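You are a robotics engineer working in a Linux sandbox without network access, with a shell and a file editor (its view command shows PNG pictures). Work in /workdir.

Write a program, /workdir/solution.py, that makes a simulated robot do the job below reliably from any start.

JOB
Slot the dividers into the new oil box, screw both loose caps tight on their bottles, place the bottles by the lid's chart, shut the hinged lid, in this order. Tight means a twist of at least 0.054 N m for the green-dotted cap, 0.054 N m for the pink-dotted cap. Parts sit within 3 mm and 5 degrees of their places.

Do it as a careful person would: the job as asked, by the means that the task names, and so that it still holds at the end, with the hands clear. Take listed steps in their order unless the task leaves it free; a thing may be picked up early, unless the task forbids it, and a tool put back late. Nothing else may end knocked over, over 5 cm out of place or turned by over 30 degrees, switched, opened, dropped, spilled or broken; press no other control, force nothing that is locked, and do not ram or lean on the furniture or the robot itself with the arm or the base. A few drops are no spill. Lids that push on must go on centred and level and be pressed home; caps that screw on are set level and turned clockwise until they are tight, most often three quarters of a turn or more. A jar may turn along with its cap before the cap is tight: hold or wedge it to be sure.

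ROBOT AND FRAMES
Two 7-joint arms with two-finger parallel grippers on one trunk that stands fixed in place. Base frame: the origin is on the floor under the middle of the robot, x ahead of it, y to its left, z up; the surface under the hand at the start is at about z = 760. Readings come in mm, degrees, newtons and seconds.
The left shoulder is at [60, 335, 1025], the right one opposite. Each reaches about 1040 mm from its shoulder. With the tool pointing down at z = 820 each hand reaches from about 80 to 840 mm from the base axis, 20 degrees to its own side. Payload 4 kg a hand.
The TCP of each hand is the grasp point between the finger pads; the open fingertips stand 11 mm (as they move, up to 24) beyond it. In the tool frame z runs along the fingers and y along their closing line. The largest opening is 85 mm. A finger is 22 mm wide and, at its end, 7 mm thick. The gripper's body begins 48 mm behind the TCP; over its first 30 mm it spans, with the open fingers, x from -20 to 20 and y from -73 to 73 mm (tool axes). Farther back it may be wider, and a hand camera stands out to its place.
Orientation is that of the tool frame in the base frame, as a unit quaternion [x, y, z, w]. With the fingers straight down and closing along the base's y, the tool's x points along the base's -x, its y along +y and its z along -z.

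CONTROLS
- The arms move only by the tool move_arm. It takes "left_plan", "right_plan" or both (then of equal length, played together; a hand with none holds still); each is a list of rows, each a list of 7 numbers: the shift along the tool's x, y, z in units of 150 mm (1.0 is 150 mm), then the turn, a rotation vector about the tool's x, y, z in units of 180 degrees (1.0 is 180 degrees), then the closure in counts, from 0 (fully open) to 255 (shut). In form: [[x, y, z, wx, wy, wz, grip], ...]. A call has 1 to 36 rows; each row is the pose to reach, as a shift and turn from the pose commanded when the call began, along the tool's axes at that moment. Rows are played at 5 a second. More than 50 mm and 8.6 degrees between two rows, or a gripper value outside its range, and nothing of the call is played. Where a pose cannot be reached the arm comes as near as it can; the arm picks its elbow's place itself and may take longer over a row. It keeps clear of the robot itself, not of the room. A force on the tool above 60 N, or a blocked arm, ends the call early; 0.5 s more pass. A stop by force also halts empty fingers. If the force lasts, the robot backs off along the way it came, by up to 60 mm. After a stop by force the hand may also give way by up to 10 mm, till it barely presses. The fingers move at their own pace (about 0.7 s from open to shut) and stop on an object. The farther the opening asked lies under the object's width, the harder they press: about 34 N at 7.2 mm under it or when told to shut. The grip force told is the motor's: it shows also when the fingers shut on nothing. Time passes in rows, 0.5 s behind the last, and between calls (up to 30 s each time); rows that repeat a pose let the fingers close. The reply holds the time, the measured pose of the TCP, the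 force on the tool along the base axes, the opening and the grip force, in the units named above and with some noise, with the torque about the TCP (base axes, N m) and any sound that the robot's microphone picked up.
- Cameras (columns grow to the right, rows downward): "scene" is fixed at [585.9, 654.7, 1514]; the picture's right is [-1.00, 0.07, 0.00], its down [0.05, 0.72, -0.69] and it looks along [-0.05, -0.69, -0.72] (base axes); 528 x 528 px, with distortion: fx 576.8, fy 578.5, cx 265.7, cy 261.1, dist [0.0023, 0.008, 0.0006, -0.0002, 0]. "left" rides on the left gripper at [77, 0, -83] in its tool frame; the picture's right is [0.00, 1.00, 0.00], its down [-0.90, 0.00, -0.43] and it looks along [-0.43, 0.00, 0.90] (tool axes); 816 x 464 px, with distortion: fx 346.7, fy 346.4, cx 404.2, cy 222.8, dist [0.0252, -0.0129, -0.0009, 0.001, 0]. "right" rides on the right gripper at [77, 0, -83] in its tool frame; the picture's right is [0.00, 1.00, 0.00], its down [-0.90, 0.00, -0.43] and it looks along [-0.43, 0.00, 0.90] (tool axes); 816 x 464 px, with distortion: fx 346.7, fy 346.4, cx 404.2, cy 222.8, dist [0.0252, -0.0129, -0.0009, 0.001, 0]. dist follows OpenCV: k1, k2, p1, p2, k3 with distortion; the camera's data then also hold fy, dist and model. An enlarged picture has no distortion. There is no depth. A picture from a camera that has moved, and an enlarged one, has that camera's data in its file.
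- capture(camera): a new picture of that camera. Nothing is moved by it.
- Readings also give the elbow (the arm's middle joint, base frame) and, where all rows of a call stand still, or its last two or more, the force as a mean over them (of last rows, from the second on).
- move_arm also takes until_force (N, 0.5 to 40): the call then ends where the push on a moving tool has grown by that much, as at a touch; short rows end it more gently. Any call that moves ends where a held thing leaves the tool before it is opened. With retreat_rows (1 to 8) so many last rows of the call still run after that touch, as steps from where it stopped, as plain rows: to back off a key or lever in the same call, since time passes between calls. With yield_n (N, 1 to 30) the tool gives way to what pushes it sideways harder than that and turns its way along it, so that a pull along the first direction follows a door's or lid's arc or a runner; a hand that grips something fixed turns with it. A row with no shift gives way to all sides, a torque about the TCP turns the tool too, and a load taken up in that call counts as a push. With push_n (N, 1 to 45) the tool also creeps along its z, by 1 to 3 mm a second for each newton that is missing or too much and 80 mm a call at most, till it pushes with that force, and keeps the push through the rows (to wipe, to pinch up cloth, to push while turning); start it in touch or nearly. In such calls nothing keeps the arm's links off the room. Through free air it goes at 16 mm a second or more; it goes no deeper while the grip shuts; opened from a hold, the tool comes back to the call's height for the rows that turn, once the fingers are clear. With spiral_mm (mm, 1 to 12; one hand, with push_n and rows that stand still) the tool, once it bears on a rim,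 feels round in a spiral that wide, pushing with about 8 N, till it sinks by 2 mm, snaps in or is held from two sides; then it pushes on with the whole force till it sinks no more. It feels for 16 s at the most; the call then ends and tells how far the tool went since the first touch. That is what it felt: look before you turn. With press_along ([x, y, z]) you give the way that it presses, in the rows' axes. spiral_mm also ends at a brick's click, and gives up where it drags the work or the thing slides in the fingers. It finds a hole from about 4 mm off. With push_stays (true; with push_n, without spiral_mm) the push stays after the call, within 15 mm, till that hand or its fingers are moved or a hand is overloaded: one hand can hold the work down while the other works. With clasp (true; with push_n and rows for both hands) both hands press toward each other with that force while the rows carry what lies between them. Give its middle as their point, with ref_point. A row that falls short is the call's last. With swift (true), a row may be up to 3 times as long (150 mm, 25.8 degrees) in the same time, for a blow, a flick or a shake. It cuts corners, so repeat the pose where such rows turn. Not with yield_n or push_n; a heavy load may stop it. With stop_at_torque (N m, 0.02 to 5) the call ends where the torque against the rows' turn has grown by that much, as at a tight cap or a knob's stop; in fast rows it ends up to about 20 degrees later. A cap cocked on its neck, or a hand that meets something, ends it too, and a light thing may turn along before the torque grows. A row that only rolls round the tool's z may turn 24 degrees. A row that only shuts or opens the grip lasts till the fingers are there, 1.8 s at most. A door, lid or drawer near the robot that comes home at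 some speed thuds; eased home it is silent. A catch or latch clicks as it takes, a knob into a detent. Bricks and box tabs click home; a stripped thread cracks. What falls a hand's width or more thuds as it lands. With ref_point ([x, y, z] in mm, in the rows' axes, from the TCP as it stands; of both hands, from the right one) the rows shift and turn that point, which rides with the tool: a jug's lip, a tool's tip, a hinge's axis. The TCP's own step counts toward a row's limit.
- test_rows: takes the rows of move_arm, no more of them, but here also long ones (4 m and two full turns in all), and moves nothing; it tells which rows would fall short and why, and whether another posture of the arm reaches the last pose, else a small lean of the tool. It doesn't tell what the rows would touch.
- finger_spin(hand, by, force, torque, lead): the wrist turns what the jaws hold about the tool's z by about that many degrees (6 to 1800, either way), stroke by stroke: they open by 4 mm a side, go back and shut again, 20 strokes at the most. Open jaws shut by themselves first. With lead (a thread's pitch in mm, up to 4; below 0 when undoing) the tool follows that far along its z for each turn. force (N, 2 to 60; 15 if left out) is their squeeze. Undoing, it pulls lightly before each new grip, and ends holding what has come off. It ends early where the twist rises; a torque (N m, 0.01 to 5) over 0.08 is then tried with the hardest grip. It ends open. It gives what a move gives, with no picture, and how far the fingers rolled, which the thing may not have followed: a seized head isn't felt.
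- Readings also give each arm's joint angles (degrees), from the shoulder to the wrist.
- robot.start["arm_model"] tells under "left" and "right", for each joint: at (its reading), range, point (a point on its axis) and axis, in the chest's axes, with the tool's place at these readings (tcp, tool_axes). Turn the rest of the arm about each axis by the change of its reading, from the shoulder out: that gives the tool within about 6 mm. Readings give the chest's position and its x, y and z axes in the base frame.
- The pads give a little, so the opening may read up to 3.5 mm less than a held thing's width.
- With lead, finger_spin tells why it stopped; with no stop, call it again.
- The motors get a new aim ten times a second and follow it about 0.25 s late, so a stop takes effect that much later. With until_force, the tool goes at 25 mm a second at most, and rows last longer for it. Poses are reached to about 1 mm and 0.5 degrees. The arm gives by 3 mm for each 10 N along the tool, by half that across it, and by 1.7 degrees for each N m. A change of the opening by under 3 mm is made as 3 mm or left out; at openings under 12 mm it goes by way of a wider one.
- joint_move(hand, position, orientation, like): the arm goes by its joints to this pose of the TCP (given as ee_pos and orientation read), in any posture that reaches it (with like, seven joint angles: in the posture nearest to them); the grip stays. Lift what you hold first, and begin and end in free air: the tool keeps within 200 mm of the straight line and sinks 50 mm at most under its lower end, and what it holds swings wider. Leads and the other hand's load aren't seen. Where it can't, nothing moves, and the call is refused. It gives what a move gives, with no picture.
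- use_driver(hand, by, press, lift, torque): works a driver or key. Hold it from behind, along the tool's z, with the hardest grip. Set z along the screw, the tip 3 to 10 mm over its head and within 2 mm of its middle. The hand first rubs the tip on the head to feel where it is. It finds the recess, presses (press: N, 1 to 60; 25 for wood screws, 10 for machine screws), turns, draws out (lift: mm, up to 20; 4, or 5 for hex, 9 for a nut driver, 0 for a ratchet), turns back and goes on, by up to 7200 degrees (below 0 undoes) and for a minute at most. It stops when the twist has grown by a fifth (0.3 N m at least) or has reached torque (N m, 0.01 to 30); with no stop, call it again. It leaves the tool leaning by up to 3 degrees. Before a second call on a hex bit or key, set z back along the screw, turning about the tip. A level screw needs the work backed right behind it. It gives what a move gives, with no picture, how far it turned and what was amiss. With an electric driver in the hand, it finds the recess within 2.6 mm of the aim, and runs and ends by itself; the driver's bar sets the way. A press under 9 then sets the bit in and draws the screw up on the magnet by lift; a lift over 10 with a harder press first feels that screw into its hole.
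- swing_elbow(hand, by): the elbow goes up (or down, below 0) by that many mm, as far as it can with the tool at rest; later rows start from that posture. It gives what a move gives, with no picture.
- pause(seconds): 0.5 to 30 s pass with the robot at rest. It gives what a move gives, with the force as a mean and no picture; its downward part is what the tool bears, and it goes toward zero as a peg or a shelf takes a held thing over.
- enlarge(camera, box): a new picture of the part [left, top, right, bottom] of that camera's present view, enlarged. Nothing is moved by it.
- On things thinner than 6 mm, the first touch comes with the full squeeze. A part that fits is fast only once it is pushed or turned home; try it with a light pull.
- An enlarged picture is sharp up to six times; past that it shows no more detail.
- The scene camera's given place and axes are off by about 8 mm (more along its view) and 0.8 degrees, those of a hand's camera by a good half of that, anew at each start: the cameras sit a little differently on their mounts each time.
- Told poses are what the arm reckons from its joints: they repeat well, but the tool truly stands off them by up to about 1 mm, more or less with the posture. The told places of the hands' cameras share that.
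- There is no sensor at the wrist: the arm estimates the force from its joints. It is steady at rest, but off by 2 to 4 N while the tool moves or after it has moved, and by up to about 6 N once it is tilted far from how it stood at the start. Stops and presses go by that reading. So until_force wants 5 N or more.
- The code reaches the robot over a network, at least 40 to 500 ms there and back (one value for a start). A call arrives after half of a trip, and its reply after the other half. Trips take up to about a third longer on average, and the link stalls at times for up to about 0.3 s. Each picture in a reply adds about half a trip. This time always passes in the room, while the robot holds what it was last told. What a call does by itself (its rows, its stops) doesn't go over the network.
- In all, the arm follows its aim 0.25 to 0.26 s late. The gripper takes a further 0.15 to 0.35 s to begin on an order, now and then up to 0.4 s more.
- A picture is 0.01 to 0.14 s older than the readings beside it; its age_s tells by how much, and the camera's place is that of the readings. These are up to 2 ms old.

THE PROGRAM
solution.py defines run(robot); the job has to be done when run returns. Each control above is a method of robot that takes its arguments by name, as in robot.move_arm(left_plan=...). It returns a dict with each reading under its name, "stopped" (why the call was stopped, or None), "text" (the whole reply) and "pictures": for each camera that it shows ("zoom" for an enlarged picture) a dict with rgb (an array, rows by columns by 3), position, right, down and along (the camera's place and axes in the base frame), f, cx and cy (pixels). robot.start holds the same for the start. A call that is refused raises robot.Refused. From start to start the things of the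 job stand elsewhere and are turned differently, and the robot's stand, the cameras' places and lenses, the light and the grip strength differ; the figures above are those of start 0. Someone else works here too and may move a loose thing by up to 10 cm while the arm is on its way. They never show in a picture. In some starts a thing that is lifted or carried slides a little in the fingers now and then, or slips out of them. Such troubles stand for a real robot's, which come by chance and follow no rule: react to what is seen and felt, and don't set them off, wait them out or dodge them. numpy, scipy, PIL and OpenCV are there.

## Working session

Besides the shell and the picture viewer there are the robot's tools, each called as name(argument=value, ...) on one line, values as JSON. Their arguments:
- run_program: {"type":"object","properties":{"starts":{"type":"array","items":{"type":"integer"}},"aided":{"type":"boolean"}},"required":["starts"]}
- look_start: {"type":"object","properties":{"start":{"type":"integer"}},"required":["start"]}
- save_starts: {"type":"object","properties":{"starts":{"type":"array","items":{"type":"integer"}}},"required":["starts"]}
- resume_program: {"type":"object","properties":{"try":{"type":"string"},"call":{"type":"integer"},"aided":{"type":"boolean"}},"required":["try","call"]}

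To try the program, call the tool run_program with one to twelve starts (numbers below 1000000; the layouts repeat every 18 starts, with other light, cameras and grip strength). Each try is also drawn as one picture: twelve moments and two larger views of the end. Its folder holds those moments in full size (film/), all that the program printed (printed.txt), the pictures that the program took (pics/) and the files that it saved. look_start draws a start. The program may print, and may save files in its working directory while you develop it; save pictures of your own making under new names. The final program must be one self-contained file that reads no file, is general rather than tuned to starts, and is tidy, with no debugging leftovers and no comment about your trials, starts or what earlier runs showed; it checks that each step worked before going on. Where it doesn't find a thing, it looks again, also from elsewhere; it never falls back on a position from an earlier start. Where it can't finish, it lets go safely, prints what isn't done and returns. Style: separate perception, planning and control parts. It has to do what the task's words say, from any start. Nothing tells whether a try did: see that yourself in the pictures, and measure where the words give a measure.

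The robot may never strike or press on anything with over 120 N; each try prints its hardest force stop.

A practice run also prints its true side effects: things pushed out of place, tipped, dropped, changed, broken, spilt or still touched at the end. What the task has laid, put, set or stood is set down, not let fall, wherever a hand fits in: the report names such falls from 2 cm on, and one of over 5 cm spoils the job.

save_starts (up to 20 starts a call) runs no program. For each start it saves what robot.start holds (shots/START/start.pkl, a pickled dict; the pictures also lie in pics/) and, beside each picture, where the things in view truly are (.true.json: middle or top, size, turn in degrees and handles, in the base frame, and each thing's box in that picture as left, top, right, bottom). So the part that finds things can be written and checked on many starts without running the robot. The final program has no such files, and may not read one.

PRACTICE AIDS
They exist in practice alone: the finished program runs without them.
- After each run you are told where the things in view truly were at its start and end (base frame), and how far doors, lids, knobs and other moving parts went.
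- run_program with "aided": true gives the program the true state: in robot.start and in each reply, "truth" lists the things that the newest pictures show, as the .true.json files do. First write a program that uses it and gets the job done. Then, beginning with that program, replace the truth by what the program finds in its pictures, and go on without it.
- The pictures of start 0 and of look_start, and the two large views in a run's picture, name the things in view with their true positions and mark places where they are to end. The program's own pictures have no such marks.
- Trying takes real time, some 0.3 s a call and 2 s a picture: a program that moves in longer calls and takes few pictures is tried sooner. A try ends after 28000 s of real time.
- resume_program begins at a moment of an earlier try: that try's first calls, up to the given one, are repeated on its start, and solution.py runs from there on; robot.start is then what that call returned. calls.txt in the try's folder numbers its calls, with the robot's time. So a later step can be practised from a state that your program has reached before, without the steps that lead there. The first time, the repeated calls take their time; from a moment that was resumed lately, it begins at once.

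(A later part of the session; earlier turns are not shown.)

```bash
cd /workdir; python3 -c "
import json
for s in range(18):
    T={}
    for c in ['scene','left','right']:
        for i,t in enumerate(json.load(open(f'shots/{s}/pics/000_{c}.true.json'))['things']):
            T[(t['name'],tuple(t['centre']))]=t
    print('=== start',s)
    for k in sorted(T):
        t=T[k]
        if 'lid' in t['name']: print('  ',t['name'],t['centre'],t['handles'],t['axis'],t['pivot'],t['now'])
        else: print('  ',t['name'],t['centre'],t['size'],t['yaw'],t['tilt'],t['foot_top_z'])
"
```

```text
=== start 0
   chamomile oil bottle [608.0, 297.0, 773.0] [25.0, 25.0, 60.0] -6.0 90 [755.0, 790.0]
   clove oil bottle [660.0, 105.0, 799.0] [25.0, 25.0, 60.0] -91.0 0 [769.0, 829.0]
   green-dotted cap [432.0, 130.0, 770.0] [21.0, 20.0, 17.0] -97.0 92 [755.0, 784.0]
   hinged lid [703.0, -20.0, 868.0] [[709.0, -20.0, 936.0]] [0.0, 1.0, 0.0] [656.0, -20.0, 813.0] 108.0
   jasmine oil bottle [660.0, 221.0, 799.0] [25.0, 25.0, 60.0] -104.0 0 [769.0, 829.0]
   juniper oil bottle [660.0, 159.0, 799.0] [25.0, 25.0, 60.0] -69.0 0 [769.0, 829.0]
   lime oil bottle [540.0, 105.0, 797.0] [25.0, 25.0, 56.0] -78.0 0 [769.0, 825.0]
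   long divider [610.0, -215.0, 785.0] [122.0, 3.0, 32.0] -90.0 0 [769.0, 801.0]
   long divider [660.0, -215.0, 785.0] [122.0, 3.0, 32.0] -90.0 0 [769.0, 801.0]
   mandarin oil bottle [544.0, 299.0, 772.0] [25.0, 25.0, 60.0] 173.0 90 [755.0, 790.0]
   patchouli oil bottle [600.0, 163.0, 799.0] [25.0, 25.0, 60.0] -115.0 0 [769.0, 829.0]
   pepper oil bottle [600.0, 101.0, 799.0] [25.0, 25.0, 60.0] -93.0 0 [769.0, 829.0]
   pink-dotted cap [495.0, 183.0, 778.0] [21.0, 20.0, 17.0] -113.0 0 [769.0, 786.0]
   rose oil bottle [540.0, 159.0, 797.0] [25.0, 25.0, 56.0] -80.0 0 [769.0, 825.0]
   short divider [510.0, -215.0, 785.0] [113.0, 3.0, 32.0] -90.0 180 [769.0, 801.0]
   short divider [560.0, -215.0, 785.0] [113.0, 3.0, 32.0] -90.0 180 [769.0, 801.0]
=== start 1
   chamomile oil bottle [541.0, 252.0, 772.0] [25.0, 25.0, 60.0] -177.0 90 [755.0, 790.0]
   clove oil bottle [560.0, 55.0, 799.0] [25.0, 25.0, 60.0] -91.0 0 [769.0, 829.0]
   green-dotted cap [384.0, 12.0, 778.0] [21.0, 20.0, 17.0] -172.0 0 [769.0, 786.0]
   hinged lid [603.0, -70.0, 868.0] [[609.0, -70.0, 936.0]] [0.0, 1.0, 0.0] [556.0, -70.0, 813.0] 108.0
   jasmine oil bottle [560.0, 171.0, 799.0] [25.0, 25.0, 60.0] -104.0 0 [769.0, 829.0]
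   juniper oil bottle [560.0, 109.0, 799.0] [25.0, 25.0, 60.0] -69.0 0 [769.0, 829.0]
   lime oil bottle [440.0, 55.0, 797.0] [25.0, 25.0, 56.0] -78.0 0 [769.0, 825.0]
   long divider [510.0, -265.0, 785.0] [122.0, 3.0, 32.0] -90.0 0 [769.0, 801.0]
   long divider [560.0, -265.0, 785.0] [122.0, 3.0, 32.0] -90.0 0 [769.0, 801.0]
   mandarin oil bottle [462.0, 203.0, 799.0] [25.0, 25.0, 60.0] -41.0 0 [769.0, 829.0]
   patchouli oil bottle [500.0, 113.0, 799.0] [25.0, 25.0, 60.0] -115.0 0 [769.0, 829.0]
   pepper oil bottle [500.0, 51.0, 799.0] [25.0, 25.0, 60.0] -93.0 0 [769.0, 829.0]
   pink-dotted cap [352.0, 105.0, 778.0] [21.0, 20.0, 17.0] -176.0 0 [769.0, 786.0]
   rose oil bottle [402.0, 100.0, 797.0] [25.0, 25.0, 56.0] -25.0 0 [769.0, 825.0]
   short divider [410.0, -265.0, 785.0] [113.0, 3.0, 32.0] -90.0 180 [769.0, 801.0]
   short divider [460.0, -265.0, 785.0] [113.0, 3.0, 32.0] -90.0 180 [769.0, 801.0]
=== start 2
   chamomile oil bottle [511.0, 247.0, 799.0] [25.0, 25.0, 60.0] 51.0 0 [769.0, 829.0]
   clove oil bottle [560.0, 105.0, 799.0] [25.0, 25.0, 60.0] -91.0 0 [769.0, 829.0]
   green-dotted cap [370.0, 121.0, 778.0] [21.0, 20.0, 17.0] 88.0 0 [769.0, 786.0]
   hinged lid [603.0, -20.0, 868.0] [[609.0, -20.0, 936.0]] [0.0, 1.0, 0.0] [556.0, -20.0, 813.0] 108.0
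   jasmine oil bottle [563.0, 301.0, 790.0] [25.0, 25.0, 60.0] -167.0 0 [760.0, 820.0]
   juniper oil bottle [560.0, 159.0, 799.0] [25.0, 25.0, 60.0] -69.0 0 [769.0, 829.0]
   lime oil bottle [428.0, 116.0, 797.0] [25.0, 25.0, 56.0] 76.0 0 [769.0, 825.0]
   long divider [510.0, -215.0, 785.0] [122.0, 3.0, 32.0] -90.0 0 [769.0, 801.0]
   long divider [560.0, -215.0, 785.0] [122.0, 3.0, 32.0] -90.0 0 [769.0, 801.0]
   mandarin oil bottle [404.0, 236.0, 799.0] [25.0, 25.0, 60.0] -19.0 0 [769.0, 829.0]
   patchouli oil bottle [493.0, 156.0, 799.0] [25.0, 25.0, 60.0] -98.0 0 [769.0, 829.0]
   pepper oil bottle [493.0, 109.0, 799.0] [25.0, 25.0, 60.0] 74.0 0 [769.0, 829.0]
   pink-dotted cap [325.0, 175.0, 769.0] [21.0, 20.0, 17.0] 152.0 0 [760.0, 777.0]
   rose oil bottle [440.0, 159.0, 797.0] [25.0, 25.0, 56.0] -80.0 0 [769.0, 825.0]
   short divider [410.0, -215.0, 785.0] [113.0, 3.0, 32.0] -90.0 180 [769.0, 801.0]
   short divider [460.0, -215.0, 785.0] [113.0, 3.0, 32.0] -90.0 180 [769.0, 801.0]
=== start 3
   chamomile oil bottle [550.0, 217.0, 799.0] [25.0, 25.0, 60.0] -67.0 0 [769.0, 829.0]
   clove oil bottle [593.0, 120.0, 799.0] [25.0, 25.0, 60.0] 85.0 0 [769.0, 829.0]
   green-dotted cap [441.0, 3.0, 778.0] [21.0, 20.0, 17.0] -69.0 0 [769.0, 786.0]
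   hinged lid [653.0, -20.0, 868.0] [[659.0, -20.0, 936.0]] [0.0, 1.0, 0.0] [607.0, -20.0, 813.0] 108.0
   jasmine oil bottle [617.0, 253.0, 799.0] [25.0, 25.0, 60.0] -33.0 0 [769.0, 829.0]
   juniper oil bottle [634.0, 169.0, 799.0] [25.0, 25.0, 60.0] -18.0 0 [769.0, 829.0]
   lime oil bottle [486.0, 74.0, 797.0] [25.0, 25.0, 56.0] 103.0 0 [769.0, 825.0]
   long divider [560.0, -215.0, 785.0] [122.0, 3.0, 32.0] -90.0 0 [769.0, 801.0]
   long divider [610.0, -215.0, 785.0] [122.0, 3.0, 32.0] -90.0 0 [769.0, 801.0]
   mandarin oil bottle [470.0, 240.0, 799.0] [25.0, 25.0, 60.0] -171.0 0 [769.0, 829.0]
   patchouli oil bottle [550.0, 163.0, 799.0] [25.0, 25.0, 60.0] -115.0 0 [769.0, 829.0]
   pepper oil bottle [550.0, 101.0, 799.0] [25.0, 25.0, 60.0] -93.0 0 [769.0, 829.0]
   pink-dotted cap [433.0, 159.0, 778.0] [21.0, 20.0, 17.0] -90.0 0 [769.0, 786.0]
   rose oil bottle [490.0, 159.0, 797.0] [25.0, 25.0, 56.0] -80.0 0 [769.0, 825.0]
   short divider [460.0, -215.0, 785.0] [113.0, 3.0, 32.0] -90.0 180 [769.0, 801.0]
   short divider [510.0, -215.0, 785.0] [113.0, 3.0, 32.0] -90.0 180 [769.0, 801.0]
=== start 4
   chamomile oil bottle [550.0, 317.0, 799.0] [25.0, 25.0, 60.0] -67.0 0 [769.0, 829.0]
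   clove oil bottle [610.0, 205.0, 799.0] [25.0, 25.0, 60.0] -91.0 0 [769.0, 829.0]
   green-dotted cap [379.0, 178.0, 769.0] [21.0, 20.0, 17.0] -62.0 0 [760.0, 777.0]
   hinged lid [653.0, 80.0, 868.0] [[659.0, 80.0, 936.0]] [0.0, 1.0, 0.0] [607.0, 80.0, 813.0] 108.0
   jasmine oil bottle [654.0, 397.0, 773.0] [25.0, 25.0, 60.0] -168.0 90 [759.0, 786.0]
   juniper oil bottle [610.0, 259.0, 799.0] [25.0, 25.0, 60.0] -69.0 0 [769.0, 829.0]
   lime oil bottle [497.0, 190.0, 797.0] [25.0, 25.0, 56.0] 24.0 0 [769.0, 825.0]
   long divider [560.0, -115.0, 785.0] [122.0, 3.0, 32.0] -90.0 0 [769.0, 801.0]
   long divider [610.0, -115.0, 785.0] [122.0, 3.0, 32.0] -90.0 0 [769.0, 801.0]
   mandarin oil bottle [402.0, 337.0, 799.0] [25.0, 25.0, 60.0] -60.0 0 [769.0, 829.0]
   patchouli oil bottle [550.0, 263.0, 799.0] [25.0, 25.0, 60.0] -115.0 0 [769.0, 829.0]
   pepper oil bottle [550.0, 201.0, 799.0] [25.0, 25.0, 60.0] -93.0 0 [769.0, 829.0]
   pink-dotted cap [381.0, 279.0, 769.0] [21.0, 20.0, 17.0] 157.0 0 [760.0, 777.0]
   rose oil bottle [490.0, 259.0, 797.0] [25.0, 25.0, 56.0] -80.0 0 [769.0, 825.0]
   short divider [460.0, -115.0, 785.0] [113.0, 3.0, 32.0] -90.0 180 [769.0, 801.0]
   short divider [510.0, -115.0, 785.0] [113.0, 3.0, 32.0] -90.0 180 [769.0, 801.0]
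=== start 5
   chamomile oil bottle [651.0, 298.0, 799.0] [25.0, 25.0, 60.0] -112.0 0 [769.0, 829.0]
   clove oil bottle [710.0, 155.0, 799.0] [25.0, 25.0, 60.0] -91.0 0 [769.0, 829.0]
   green-dotted cap [504.0, 127.0, 778.0] [21.0, 20.0, 17.0] -27.0 0 [769.0, 786.0]
   hinged lid [753.0, 30.0, 868.0] [[759.0, 30.0, 936.0]] [0.0, 1.0, 0.0] [707.0, 30.0, 813.0] 108.0
   jasmine oil bottle [730.0, 343.0, 772.0] [25.0, 25.0, 60.0] -1.0 90 [758.0, 787.0]
   juniper oil bottle [704.0, 223.0, 799.0] [25.0, 25.0, 60.0] -116.0 0 [769.0, 829.0]
   lime oil bottle [587.0, 140.0, 797.0] [25.0, 25.0, 56.0] -163.0 0 [769.0, 825.0]
   long divider [660.0, -165.0, 785.0] [122.0, 3.0, 32.0] -90.0 0 [769.0, 801.0]
   long divider [710.0, -165.0, 785.0] [122.0, 3.0, 32.0] -90.0 0 [769.0, 801.0]
   mandarin oil bottle [567.0, 303.0, 799.0] [25.0, 25.0, 60.0] 28.0 0 [769.0, 829.0]
   patchouli oil bottle [650.0, 213.0, 799.0] [25.0, 25.0, 60.0] -115.0 0 [769.0, 829.0]
   pepper oil bottle [637.0, 171.0, 799.0] [25.0, 25.0, 60.0] -1.0 0 [769.0, 829.0]
   pink-dotted cap [475.0, 236.0, 770.0] [21.0, 20.0, 17.0] 88.0 91 [755.0, 784.0]
   rose oil bottle [590.0, 209.0, 797.0] [25.0, 25.0, 56.0] -80.0 0 [769.0, 825.0]
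   short divider [560.0, -165.0, 785.0] [113.0, 3.0, 32.0] -90.0 180 [769.0, 801.0]
   short divider [610.0, -165.0, 785.0] [113.0, 3.0, 32.0] -90.0 180 [769.0, 801.0]
=== start 6
   chamomile oil bottle [532.0, 272.0, 799.0] [25.0, 25.0, 60.0] 95.0 0 [769.0, 829.0]
   clove oil bottle [556.0, 136.0, 799.0] [25.0, 25.0, 60.0] 137.0 0 [769.0, 829.0]
   green-dotted cap [352.0, 141.0, 778.0] [21.0, 20.0, 17.0] 115.0 0 [769.0, 786.0]
   hinged lid [603.0, 30.0, 868.0] [[609.0, 30.0, 936.0]] [0.0, 1.0, 0.0] [557.0, 30.0, 813.0] 108.0
   jasmine oil bottle [537.0, 380.0, 790.0] [25.0, 25.0, 60.0] -19.0 0 [760.0, 820.0]
   juniper oil bottle [587.0, 228.0, 799.0] [25.0, 25.0, 60.0] 14.0 0 [769.0, 829.0]
   lime oil bottle [439.0, 139.0, 797.0] [25.0, 25.0, 56.0] -81.0 0 [769.0, 825.0]
   long divider [510.0, -165.0, 785.0] [122.0, 3.0, 32.0] -90.0 0 [769.0, 801.0]
   long divider [560.0, -165.0, 785.0] [122.0, 3.0, 32.0] -90.0 0 [769.0, 801.0]
   mandarin oil bottle [399.0, 246.0, 799.0] [25.0, 25.0, 60.0] -11.0 0 [769.0, 829.0]
   patchouli oil bottle [500.0, 213.0, 799.0] [25.0, 25.0, 60.0] -115.0 0 [769.0, 829.0]
   pepper oil bottle [497.0, 122.0, 799.0] [25.0, 25.0, 60.0] 68.0 0 [769.0, 829.0]
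   pink-dotted cap [329.0, 227.0, 769.0] [21.0, 20.0, 17.0] -104.0 0 [760.0, 777.0]
   rose oil bottle [416.0, 198.0, 797.0] [25.0, 25.0, 56.0] -80.0 0 [769.0, 825.0]
   short divider [410.0, -165.0, 785.0] [113.0, 3.0, 32.0] -90.0 180 [769.0, 801.0]
   short divider [460.0, -165.0, 785.0] [113.0, 3.0, 32.0] -90.0 180 [769.0, 801.0]
=== start 7
   chamomile oil bottle [613.0, 428.0, 790.0] [25.0, 25.0, 60.0] 137.0 0 [760.0, 820.0]
   clove oil bottle [657.0, 173.0, 799.0] [25.0, 25.0, 60.0] -151.0 0 [769.0, 829.0]
   green-dotted cap [465.0, 175.0, 778.0] [21.0, 20.0, 17.0] 100.0 0 [769.0, 786.0]
   hinged lid [703.0, 80.0, 868.0] [[709.0, 80.0, 936.0]] [0.0, 1.0, 0.0] [657.0, 80.0, 813.0] 108.0
   jasmine oil bottle [705.0, 404.0, 790.0] [25.0, 25.0, 60.0] 16.0 0 [760.0, 820.0]
   juniper oil bottle [660.0, 259.0, 799.0] [25.0, 25.0, 60.0] -69.0 0 [769.0, 829.0]
   lime oil bottle [527.0, 208.0, 797.0] [25.0, 25.0, 56.0] -26.0 0 [769.0, 825.0]
   long divider [610.0, -115.0, 785.0] [122.0, 3.0, 32.0] -90.0 0 [769.0, 801.0]
   long divider [660.0, -115.0, 785.0] [122.0, 3.0, 32.0] -90.0 0 [769.0, 801.0]
   mandarin oil bottle [572.0, 341.0, 799.0] [25.0, 25.0, 60.0] -2.0 0 [769.0, 829.0]
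   patchouli oil bottle [600.0, 263.0, 799.0] [25.0, 25.0, 60.0] -115.0 0 [769.0, 829.0]
   pepper oil bottle [617.0, 220.0, 799.0] [25.0, 25.0, 60.0] -93.0 0 [769.0, 829.0]
   pink-dotted cap [495.0, 258.0, 778.0] [21.0, 20.0, 17.0] -172.0 0 [769.0, 786.0]
   rose oil bottle [540.0, 259.0, 797.0] [25.0, 25.0, 56.0] -80.0 0 [769.0, 825.0]
   short divider [510.0, -115.0, 785.0] [113.0, 3.0, 32.0] -90.0 180 [769.0, 801.0]
   short divider [560.0, -115.0, 785.0] [113.0, 3.0, 32.0] -90.0 180 [769.0, 801.0]
=== start 8
   chamomile oil bottle [600.0, 267.0, 799.0] [25.0, 25.0, 60.0] -67.0 0 [769.0, 829.0]
   clove oil bottle [660.0, 155.0, 799.0] [25.0, 25.0, 60.0] -91.0 0 [769.0, 829.0]
   green-dotted cap [491.0, 73.0, 778.0] [21.0, 20.0, 17.0] -90.0 0 [769.0, 786.0]
   hinged lid [703.0, 30.0, 868.0] [[709.0, 30.0, 936.0]] [0.0, 1.0, 0.0] [657.0, 30.0, 813.0] 108.0
   jasmine oil bottle [660.0, 271.0, 799.0] [25.0, 25.0, 60.0] -104.0 0 [769.0, 829.0]
   juniper oil bottle [685.0, 221.0, 799.0] [25.0, 25.0, 60.0] -139.0 0 [769.0, 829.0]
   lime oil bottle [507.0, 133.0, 797.0] [25.0, 25.0, 56.0] -120.0 0 [769.0, 825.0]
   long divider [610.0, -165.0, 785.0] [122.0, 3.0, 32.0] -90.0 0 [769.0, 801.0]
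   long divider [660.0, -165.0, 785.0] [122.0, 3.0, 32.0] -90.0 0 [769.0, 801.0]
   mandarin oil bottle [540.0, 271.0, 799.0] [25.0, 25.0, 60.0] -106.0 0 [769.0, 829.0]
   patchouli oil bottle [600.0, 213.0, 799.0] [25.0, 25.0, 60.0] -115.0 0 [769.0, 829.0]
   pepper oil bottle [616.0, 160.0, 799.0] [25.0, 25.0, 60.0] -99.0 0 [769.0, 829.0]
   pink-dotted cap [432.0, 198.0, 770.0] [21.0, 20.0, 17.0] -96.0 90 [756.0, 784.0]
   rose oil bottle [526.0, 198.0, 797.0] [25.0, 25.0, 56.0] 158.0 0 [769.0, 825.0]
   short divider [510.0, -165.0, 785.0] [113.0, 3.0, 32.0] -90.0 180 [769.0, 801.0]
   short divider [560.0, -165.0, 785.0] [113.0, 3.0, 32.0] -90.0 180 [769.0, 801.0]
=== start 9
   chamomile oil bottle [531.0, 359.0, 799.0] [25.0, 25.0, 60.0] -168.0 0 [769.0, 829.0]
   clove oil bottle [560.0, 255.0, 799.0] [25.0, 25.0, 60.0] -91.0 0 [769.0, 829.0]
   green-dotted cap [326.0, 264.0, 770.0] [21.0, 20.0, 17.0] -80.0 90 [756.0, 784.0]
   hinged lid [603.0, 130.0, 868.0] [[609.0, 130.0, 936.0]] [0.0, 1.0, 0.0] [557.0, 130.0, 813.0] 108.0
   jasmine oil bottle [554.0, 440.0, 772.0] [25.0, 25.0, 60.0] 179.0 90 [758.0, 787.0]
   juniper oil bottle [571.0, 306.0, 799.0] [25.0, 25.0, 60.0] 45.0 0 [769.0, 829.0]
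   lime oil bottle [427.0, 243.0, 797.0] [25.0, 25.0, 56.0] 29.0 0 [769.0, 825.0]
   long divider [510.0, -65.0, 785.0] [122.0, 3.0, 32.0] -90.0 0 [769.0, 801.0]
   long divider [560.0, -65.0, 785.0] [122.0, 3.0, 32.0] -90.0 0 [769.0, 801.0]
   mandarin oil bottle [442.0, 440.0, 772.0] [25.0, 25.0, 60.0] -180.0 90 [755.0, 790.0]
   patchouli oil bottle [500.0, 313.0, 799.0] [25.0, 25.0, 60.0] -115.0 0 [769.0, 829.0]
   pepper oil bottle [494.0, 221.0, 799.0] [25.0, 25.0, 60.0] -82.0 0 [769.0, 829.0]
   pink-dotted cap [383.0, 309.0, 778.0] [21.0, 20.0, 17.0] -90.0 0 [769.0, 786.0]
   rose oil bottle [440.0, 309.0, 797.0] [25.0, 25.0, 56.0] -80.0 0 [769.0, 825.0]
   short divider [410.0, -65.0, 785.0] [113.0, 3.0, 32.0] -90.0 180 [769.0, 801.0]
   short divider [460.0, -65.0, 785.0] [113.0, 3.0, 32.0] -90.0 180 [769.0, 801.0]
=== start 10
   chamomile oil bottle [586.0, 228.0, 799.0] [25.0, 25.0, 60.0] -107.0 0 [769.0, 829.0]
   clove oil bottle [610.0, 105.0, 799.0] [25.0, 25.0, 60.0] -91.0 0 [769.0, 829.0]
   green-dotted cap [382.0, 84.0, 769.0] [21.0, 20.0, 17.0] 172.0 0 [760.0, 777.0]
   hinged lid [653.0, -20.0, 868.0] [[659.0, -20.0, 936.0]] [0.0, 1.0, 0.0] [607.0, -20.0, 813.0] 108.0
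   jasmine oil bottle [582.0, 322.0, 790.0] [25.0, 25.0, 60.0] 66.0 0 [760.0, 820.0]
   juniper oil bottle [610.0, 159.0, 799.0] [25.0, 25.0, 60.0] -69.0 0 [769.0, 829.0]
   lime oil bottle [480.0, 83.0, 797.0] [25.0, 25.0, 56.0] 58.0 0 [769.0, 825.0]
   long divider [560.0, -215.0, 785.0] [122.0, 3.0, 32.0] -90.0 0 [769.0, 801.0]
   long divider [610.0, -215.0, 785.0] [122.0, 3.0, 32.0] -90.0 0 [769.0, 801.0]
   mandarin oil bottle [511.0, 279.0, 790.0] [25.0, 25.0, 60.0] -2.0 0 [760.0, 820.0]
   patchouli oil bottle [550.0, 163.0, 799.0] [25.0, 25.0, 60.0] -115.0 0 [769.0, 829.0]
   pepper oil bottle [550.0, 101.0, 799.0] [25.0, 25.0, 60.0] -93.0 0 [769.0, 829.0]
   pink-dotted cap [378.0, 150.0, 769.0] [21.0, 20.0, 17.0] 38.0 0 [760.0, 777.0]
   rose oil bottle [490.0, 159.0, 797.0] [25.0, 25.0, 56.0] -80.0 0 [769.0, 825.0]
   short divider [460.0, -215.0, 785.0] [113.0, 3.0, 32.0] -90.0 180 [769.0, 801.0]
   short divider [510.0, -215.0, 785.0] [113.0, 3.0, 32.0] -90.0 180 [769.0, 801.0]
=== start 11
   chamomile oil bottle [557.0, 251.0, 799.0] [25.0, 25.0, 60.0] 176.0 0 [769.0, 829.0]
   clove oil bottle [610.0, 105.0, 799.0] [25.0, 25.0, 60.0] -91.0 0 [769.0, 829.0]
   green-dotted cap [445.0, 71.0, 778.0] [21.0, 20.0, 17.0] -35.0 0 [769.0, 786.0]
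   hinged lid [653.0, -20.0, 868.0] [[659.0, -20.0, 936.0]] [0.0, 1.0, 0.0] [607.0, -20.0, 813.0] 108.0
   jasmine oil bottle [634.0, 221.0, 799.0] [25.0, 25.0, 60.0] -17.0 0 [769.0, 829.0]
   juniper oil bottle [632.0, 164.0, 799.0] [25.0, 25.0, 60.0] 41.0 0 [769.0, 829.0]
   lime oil bottle [501.0, 78.0, 797.0] [25.0, 25.0, 56.0] 79.0 0 [769.0, 825.0]
   long divider [560.0, -215.0, 785.0] [122.0, 3.0, 32.0] -90.0 0 [769.0, 801.0]
   long divider [610.0, -215.0, 785.0] [122.0, 3.0, 32.0] -90.0 0 [769.0, 801.0]
   mandarin oil bottle [516.0, 247.0, 799.0] [25.0, 25.0, 60.0] -107.0 0 [769.0, 829.0]
   patchouli oil bottle [550.0, 163.0, 799.0] [25.0, 25.0, 60.0] -115.0 0 [769.0, 829.0]
   pepper oil bottle [550.0, 101.0, 799.0] [25.0, 25.0, 60.0] -93.0 0 [769.0, 829.0]
   pink-dotted cap [406.0, 160.0, 778.0] [21.0, 20.0, 17.0] 167.0 0 [769.0, 786.0]
   rose oil bottle [490.0, 159.0, 797.0] [25.0, 25.0, 56.0] -80.0 0 [769.0, 825.0]
   short divider [460.0, -215.0, 785.0] [113.0, 3.0, 32.0] -90.0 180 [769.0, 801.0]
   short divider [510.0, -215.0, 785.0] [113.0, 3.0, 32.0] -90.0 180 [769.0, 801.0]
=== start 12
   chamomile oil bottle [650.0, 217.0, 799.0] [25.0, 25.0, 60.0] -67.0 0 [769.0, 829.0]
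   clove oil bottle [710.0, 105.0, 799.0] [25.0, 25.0, 60.0] -91.0 0 [769.0, 829.0]
   green-dotted cap [478.0, 18.0, 769.0] [21.0, 20.0, 17.0] 174.0 0 [760.0, 777.0]
   hinged lid [753.0, -20.0, 868.0] [[759.0, -20.0, 936.0]] [0.0, 1.0, 0.0] [707.0, -20.0, 813.0] 108.0
   jasmine oil bottle [710.0, 221.0, 799.0] [25.0, 25.0, 60.0] -104.0 0 [769.0, 829.0]
   juniper oil bottle [710.0, 159.0, 799.0] [25.0, 25.0, 60.0] -69.0 0 [769.0, 829.0]
   lime oil bottle [590.0, 105.0, 797.0] [25.0, 25.0, 56.0] -78.0 0 [769.0, 825.0]
   long divider [660.0, -215.0, 785.0] [122.0, 3.0, 32.0] -90.0 0 [769.0, 801.0]
   long divider [710.0, -215.0, 785.0] [122.0, 3.0, 32.0] -90.0 0 [769.0, 801.0]
   mandarin oil bottle [590.0, 221.0, 799.0] [25.0, 25.0, 60.0] -106.0 0 [769.0, 829.0]
   patchouli oil bottle [650.0, 163.0, 799.0] [25.0, 25.0, 60.0] -115.0 0 [769.0, 829.0]
   pepper oil bottle [661.0, 113.0, 799.0] [25.0, 25.0, 60.0] -138.0 0 [769.0, 829.0]
   pink-dotted cap [501.0, 159.0, 778.0] [21.0, 20.0, 17.0] -179.0 0 [769.0, 786.0]
   rose oil bottle [590.0, 159.0, 797.0] [25.0, 25.0, 56.0] -80.0 0 [769.0, 825.0]
   short divider [560.0, -215.0, 785.0] [113.0, 3.0, 32.0] -90.0 180 [769.0, 801.0]
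   short divider [610.0, -215.0, 785.0] [113.0, 3.0, 32.0] -90.0 180 [769.0, 801.0]
=== start 13
   chamomile oil bottle [600.0, 217.0, 799.0] [25.0, 25.0, 60.0] -67.0 0 [769.0, 829.0]
   clove oil bottle [660.0, 105.0, 799.0] [25.0, 25.0, 60.0] -91.0 0 [769.0, 829.0]
   green-dotted cap [435.0, 34.0, 769.0] [21.0, 20.0, 17.0] 133.0 0 [760.0, 777.0]
   hinged lid [703.0, -20.0, 868.0] [[709.0, -20.0, 936.0]] [0.0, 1.0, 0.0] [656.0, -20.0, 813.0] 108.0
   jasmine oil bottle [647.0, 222.0, 799.0] [25.0, 25.0, 60.0] -171.0 0 [769.0, 829.0]
   juniper oil bottle [660.0, 159.0, 799.0] [25.0, 25.0, 60.0] -69.0 0 [769.0, 829.0]
   lime oil bottle [485.0, 31.0, 797.0] [25.0, 25.0, 56.0] -56.0 0 [769.0, 825.0]
   long divider [610.0, -215.0, 785.0] [122.0, 3.0, 32.0] -90.0 0 [769.0, 801.0]
   long divider [660.0, -215.0, 785.0] [122.0, 3.0, 32.0] -90.0 0 [769.0, 801.0]
   mandarin oil bottle [514.0, 219.0, 799.0] [25.0, 25.0, 60.0] -161.0 0 [769.0, 829.0]
   patchouli oil bottle [607.0, 139.0, 799.0] [25.0, 25.0, 60.0] -15.0 0 [769.0, 829.0]
   pepper oil bottle [612.0, 76.0, 799.0] [25.0, 25.0, 60.0] 131.0 0 [769.0, 829.0]
   pink-dotted cap [449.0, 186.0, 778.0] [21.0, 20.0, 17.0] -140.0 0 [769.0, 786.0]
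   rose oil bottle [469.0, 128.0, 797.0] [25.0, 25.0, 56.0] -46.0 0 [769.0, 825.0]
   short divider [510.0, -215.0, 785.0] [113.0, 3.0, 32.0] -90.0 180 [769.0, 801.0]
   short divider [560.0, -215.0, 785.0] [113.0, 3.0, 32.0] -90.0 180 [769.0, 801.0]
=== start 14
   chamomile oil bottle [650.0, 267.0, 799.0] [25.0, 25.0, 60.0] -67.0 0 [769.0, 829.0]
   clove oil bottle [710.0, 155.0, 799.0] [25.0, 25.0, 60.0] -91.0 0 [769.0, 829.0]
   green-dotted cap [496.0, 99.0, 778.0] [21.0, 20.0, 17.0] 149.0 0 [769.0, 786.0]
   hinged lid [753.0, 30.0, 868.0] [[759.0, 30.0, 936.0]] [0.0, 1.0, 0.0] [707.0, 30.0, 813.0] 108.0
   jasmine oil bottle [672.0, 347.0, 773.0] [25.0, 25.0, 60.0] 0.0 90 [759.0, 786.0]
   juniper oil bottle [710.0, 209.0, 799.0] [25.0, 25.0, 60.0] -69.0 0 [769.0, 829.0]
   lime oil bottle [576.0, 131.0, 797.0] [25.0, 25.0, 56.0] 20.0 0 [769.0, 825.0]
   long divider [660.0, -165.0, 785.0] [122.0, 3.0, 32.0] -90.0 0 [769.0, 801.0]
   long divider [710.0, -165.0, 785.0] [122.0, 3.0, 32.0] -90.0 0 [769.0, 801.0]
   mandarin oil bottle [590.0, 271.0, 799.0] [25.0, 25.0, 60.0] -106.0 0 [769.0, 829.0]
   patchouli oil bottle [650.0, 213.0, 799.0] [25.0, 25.0, 60.0] -115.0 0 [769.0, 829.0]
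   pepper oil bottle [667.0, 141.0, 799.0] [25.0, 25.0, 60.0] -120.0 0 [769.0, 829.0]
   pink-dotted cap [533.0, 209.0, 778.0] [21.0, 20.0, 17.0] -90.0 0 [769.0, 786.0]
   rose oil bottle [590.0, 209.0, 797.0] [25.0, 25.0, 56.0] -80.0 0 [769.0, 825.0]
   short divider [560.0, -165.0, 785.0] [113.0, 3.0, 32.0] -90.0 180 [769.0, 801.0]
   short divider [610.0, -165.0, 785.0] [113.0, 3.0, 32.0] -90.0 180 [769.0, 801.0]
=== start 15
   chamomile oil bottle [556.0, 304.0, 790.0] [25.0, 25.0, 60.0] 178.0 0 [760.0, 820.0]
   clove oil bottle [609.0, 85.0, 799.0] [25.0, 25.0, 60.0] -1.0 0 [769.0, 829.0]
   green-dotted cap [375.0, 88.0, 770.0] [21.0, 20.0, 17.0] 80.0 92 [757.0, 783.0]
   hinged lid [653.0, -20.0, 868.0] [[659.0, -20.0, 936.0]] [0.0, 1.0, 0.0] [606.0, -20.0, 813.0] 108.0
   jasmine oil bottle [607.0, 297.0, 790.0] [25.0, 25.0, 60.0] -179.0 0 [760.0, 820.0]
   juniper oil bottle [617.0, 179.0, 799.0] [25.0, 25.0, 60.0] 21.0 0 [769.0, 829.0]
   lime oil bottle [490.0, 105.0, 797.0] [25.0, 25.0, 56.0] -78.0 0 [769.0, 825.0]
   long divider [560.0, -215.0, 785.0] [122.0, 3.0, 32.0] -90.0 0 [769.0, 801.0]
   long divider [610.0, -215.0, 785.0] [122.0, 3.0, 32.0] -90.0 0 [769.0, 801.0]
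   mandarin oil bottle [449.0, 227.0, 799.0] [25.0, 25.0, 60.0] -150.0 0 [769.0, 829.0]
   patchouli oil bottle [550.0, 163.0, 799.0] [25.0, 25.0, 60.0] -115.0 0 [769.0, 829.0]
   pepper oil bottle [550.0, 101.0, 799.0] [25.0, 25.0, 60.0] -93.0 0 [769.0, 829.0]
   pink-dotted cap [433.0, 159.0, 778.0] [21.0, 20.0, 17.0] -90.0 0 [769.0, 786.0]
   rose oil bottle [490.0, 159.0, 797.0] [25.0, 25.0, 56.0] -80.0 0 [769.0, 825.0]
   short divider [460.0, -215.0, 785.0] [113.0, 3.0, 32.0] -90.0 180 [769.0, 801.0]
   short divider [510.0, -215.0, 785.0] [113.0, 3.0, 32.0] -90.0 180 [769.0, 801.0]
=== start 16
   chamomile oil bottle [587.0, 302.0, 790.0] [25.0, 25.0, 60.0] -52.0 0 [760.0, 820.0]
   clove oil bottle [610.0, 105.0, 799.0] [25.0, 25.0, 60.0] -91.0 0 [769.0, 829.0]
   green-dotted cap [415.0, 78.0, 778.0] [21.0, 20.0, 17.0] -42.0 0 [769.0, 786.0]
   hinged lid [653.0, -20.0, 868.0] [[659.0, -20.0, 936.0]] [0.0, 1.0, 0.0] [606.0, -20.0, 813.0] 108.0
   jasmine oil bottle [637.0, 337.0, 790.0] [25.0, 25.0, 60.0] -25.0 0 [760.0, 820.0]
   juniper oil bottle [610.0, 159.0, 799.0] [25.0, 25.0, 60.0] -69.0 0 [769.0, 829.0]
   lime oil bottle [454.0, 101.0, 797.0] [25.0, 25.0, 56.0] 180.0 0 [769.0, 825.0]
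   long divider [560.0, -215.0, 785.0] [122.0, 3.0, 32.0] -90.0 0 [769.0, 801.0]
   long divider [610.0, -215.0, 785.0] [122.0, 3.0, 32.0] -90.0 0 [769.0, 801.0]
   mandarin oil bottle [469.0, 216.0, 799.0] [25.0, 25.0, 60.0] 93.0 0 [769.0, 829.0]
   patchouli oil bottle [553.0, 145.0, 799.0] [25.0, 25.0, 60.0] 27.0 0 [769.0, 829.0]
   pepper oil bottle [550.0, 101.0, 799.0] [25.0, 25.0, 60.0] -93.0 0 [769.0, 829.0]
   pink-dotted cap [424.0, 184.0, 778.0] [21.0, 20.0, 17.0] 54.0 0 [769.0, 786.0]
   rose oil bottle [490.0, 159.0, 797.0] [25.0, 25.0, 56.0] -80.0 0 [769.0, 825.0]
   short divider [460.0, -215.0, 785.0] [113.0, 3.0, 32.0] -90.0 180 [769.0, 801.0]
   short divider [510.0, -215.0, 785.0] [113.0, 3.0, 32.0] -90.0 180 [769.0, 801.0]
=== start 17
   chamomile oil bottle [693.0, 225.0, 799.0] [25.0, 25.0, 60.0] -84.0 0 [769.0, 829.0]
   clove oil bottle [725.0, 107.0, 799.0] [25.0, 25.0, 60.0] -100.0 0 [769.0, 829.0]
   green-dotted cap [477.0, 63.0, 770.0] [21.0, 20.0, 17.0] -87.0 91 [755.0, 784.0]
   hinged lid [753.0, -20.0, 868.0] [[759.0, -20.0, 936.0]] [0.0, 1.0, 0.0] [706.0, -20.0, 813.0] 108.0
   jasmine oil bottle [735.0, 228.0, 799.0] [25.0, 25.0, 60.0] 16.0 0 [769.0, 829.0]
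   juniper oil bottle [735.0, 156.0, 799.0] [25.0, 25.0, 60.0] 83.0 0 [769.0, 829.0]
   lime oil bottle [590.0, 105.0, 797.0] [25.0, 25.0, 56.0] -78.0 0 [769.0, 825.0]
   long divider [660.0, -215.0, 785.0] [122.0, 3.0, 32.0] -90.0 0 [769.0, 801.0]
   long divider [710.0, -215.0, 785.0] [122.0, 3.0, 32.0] -90.0 0 [769.0, 801.0]
   mandarin oil bottle [562.0, 298.0, 773.0] [25.0, 25.0, 60.0] 2.0 90 [759.0, 786.0]
   patchouli oil bottle [637.0, 145.0, 799.0] [25.0, 25.0, 60.0] 110.0 0 [769.0, 829.0]
   pepper oil bottle [650.0, 101.0, 799.0] [25.0, 25.0, 60.0] -93.0 0 [769.0, 829.0]
   pink-dotted cap [544.0, 148.0, 778.0] [21.0, 20.0, 17.0] -138.0 0 [769.0, 786.0]
   rose oil bottle [590.0, 159.0, 797.0] [25.0, 25.0, 56.0] -80.0 0 [769.0, 825.0]
   short divider [560.0, -215.0, 785.0] [113.0, 3.0, 32.0] -90.0 180 [769.0, 801.0]
   short divider [610.0, -215.0, 785.0] [113.0, 3.0, 32.0] -90.0 180 [769.0, 801.0]
```

```bash
cd /workdir; mkdir -p tmp; python3 -c "
import cv2,numpy as np
for k in range(2):
    ims=[cv2.imread(f'shots/{s}/pics/000_scene.png') for s in range(9*k,9*k+9)]
    cv2.imwrite(f'tmp/sc{k}.png',np.vstack([np.hstack(ims[i*3:i*3+3]) for i in range(3)]))
"
```

```text
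(no output)
```

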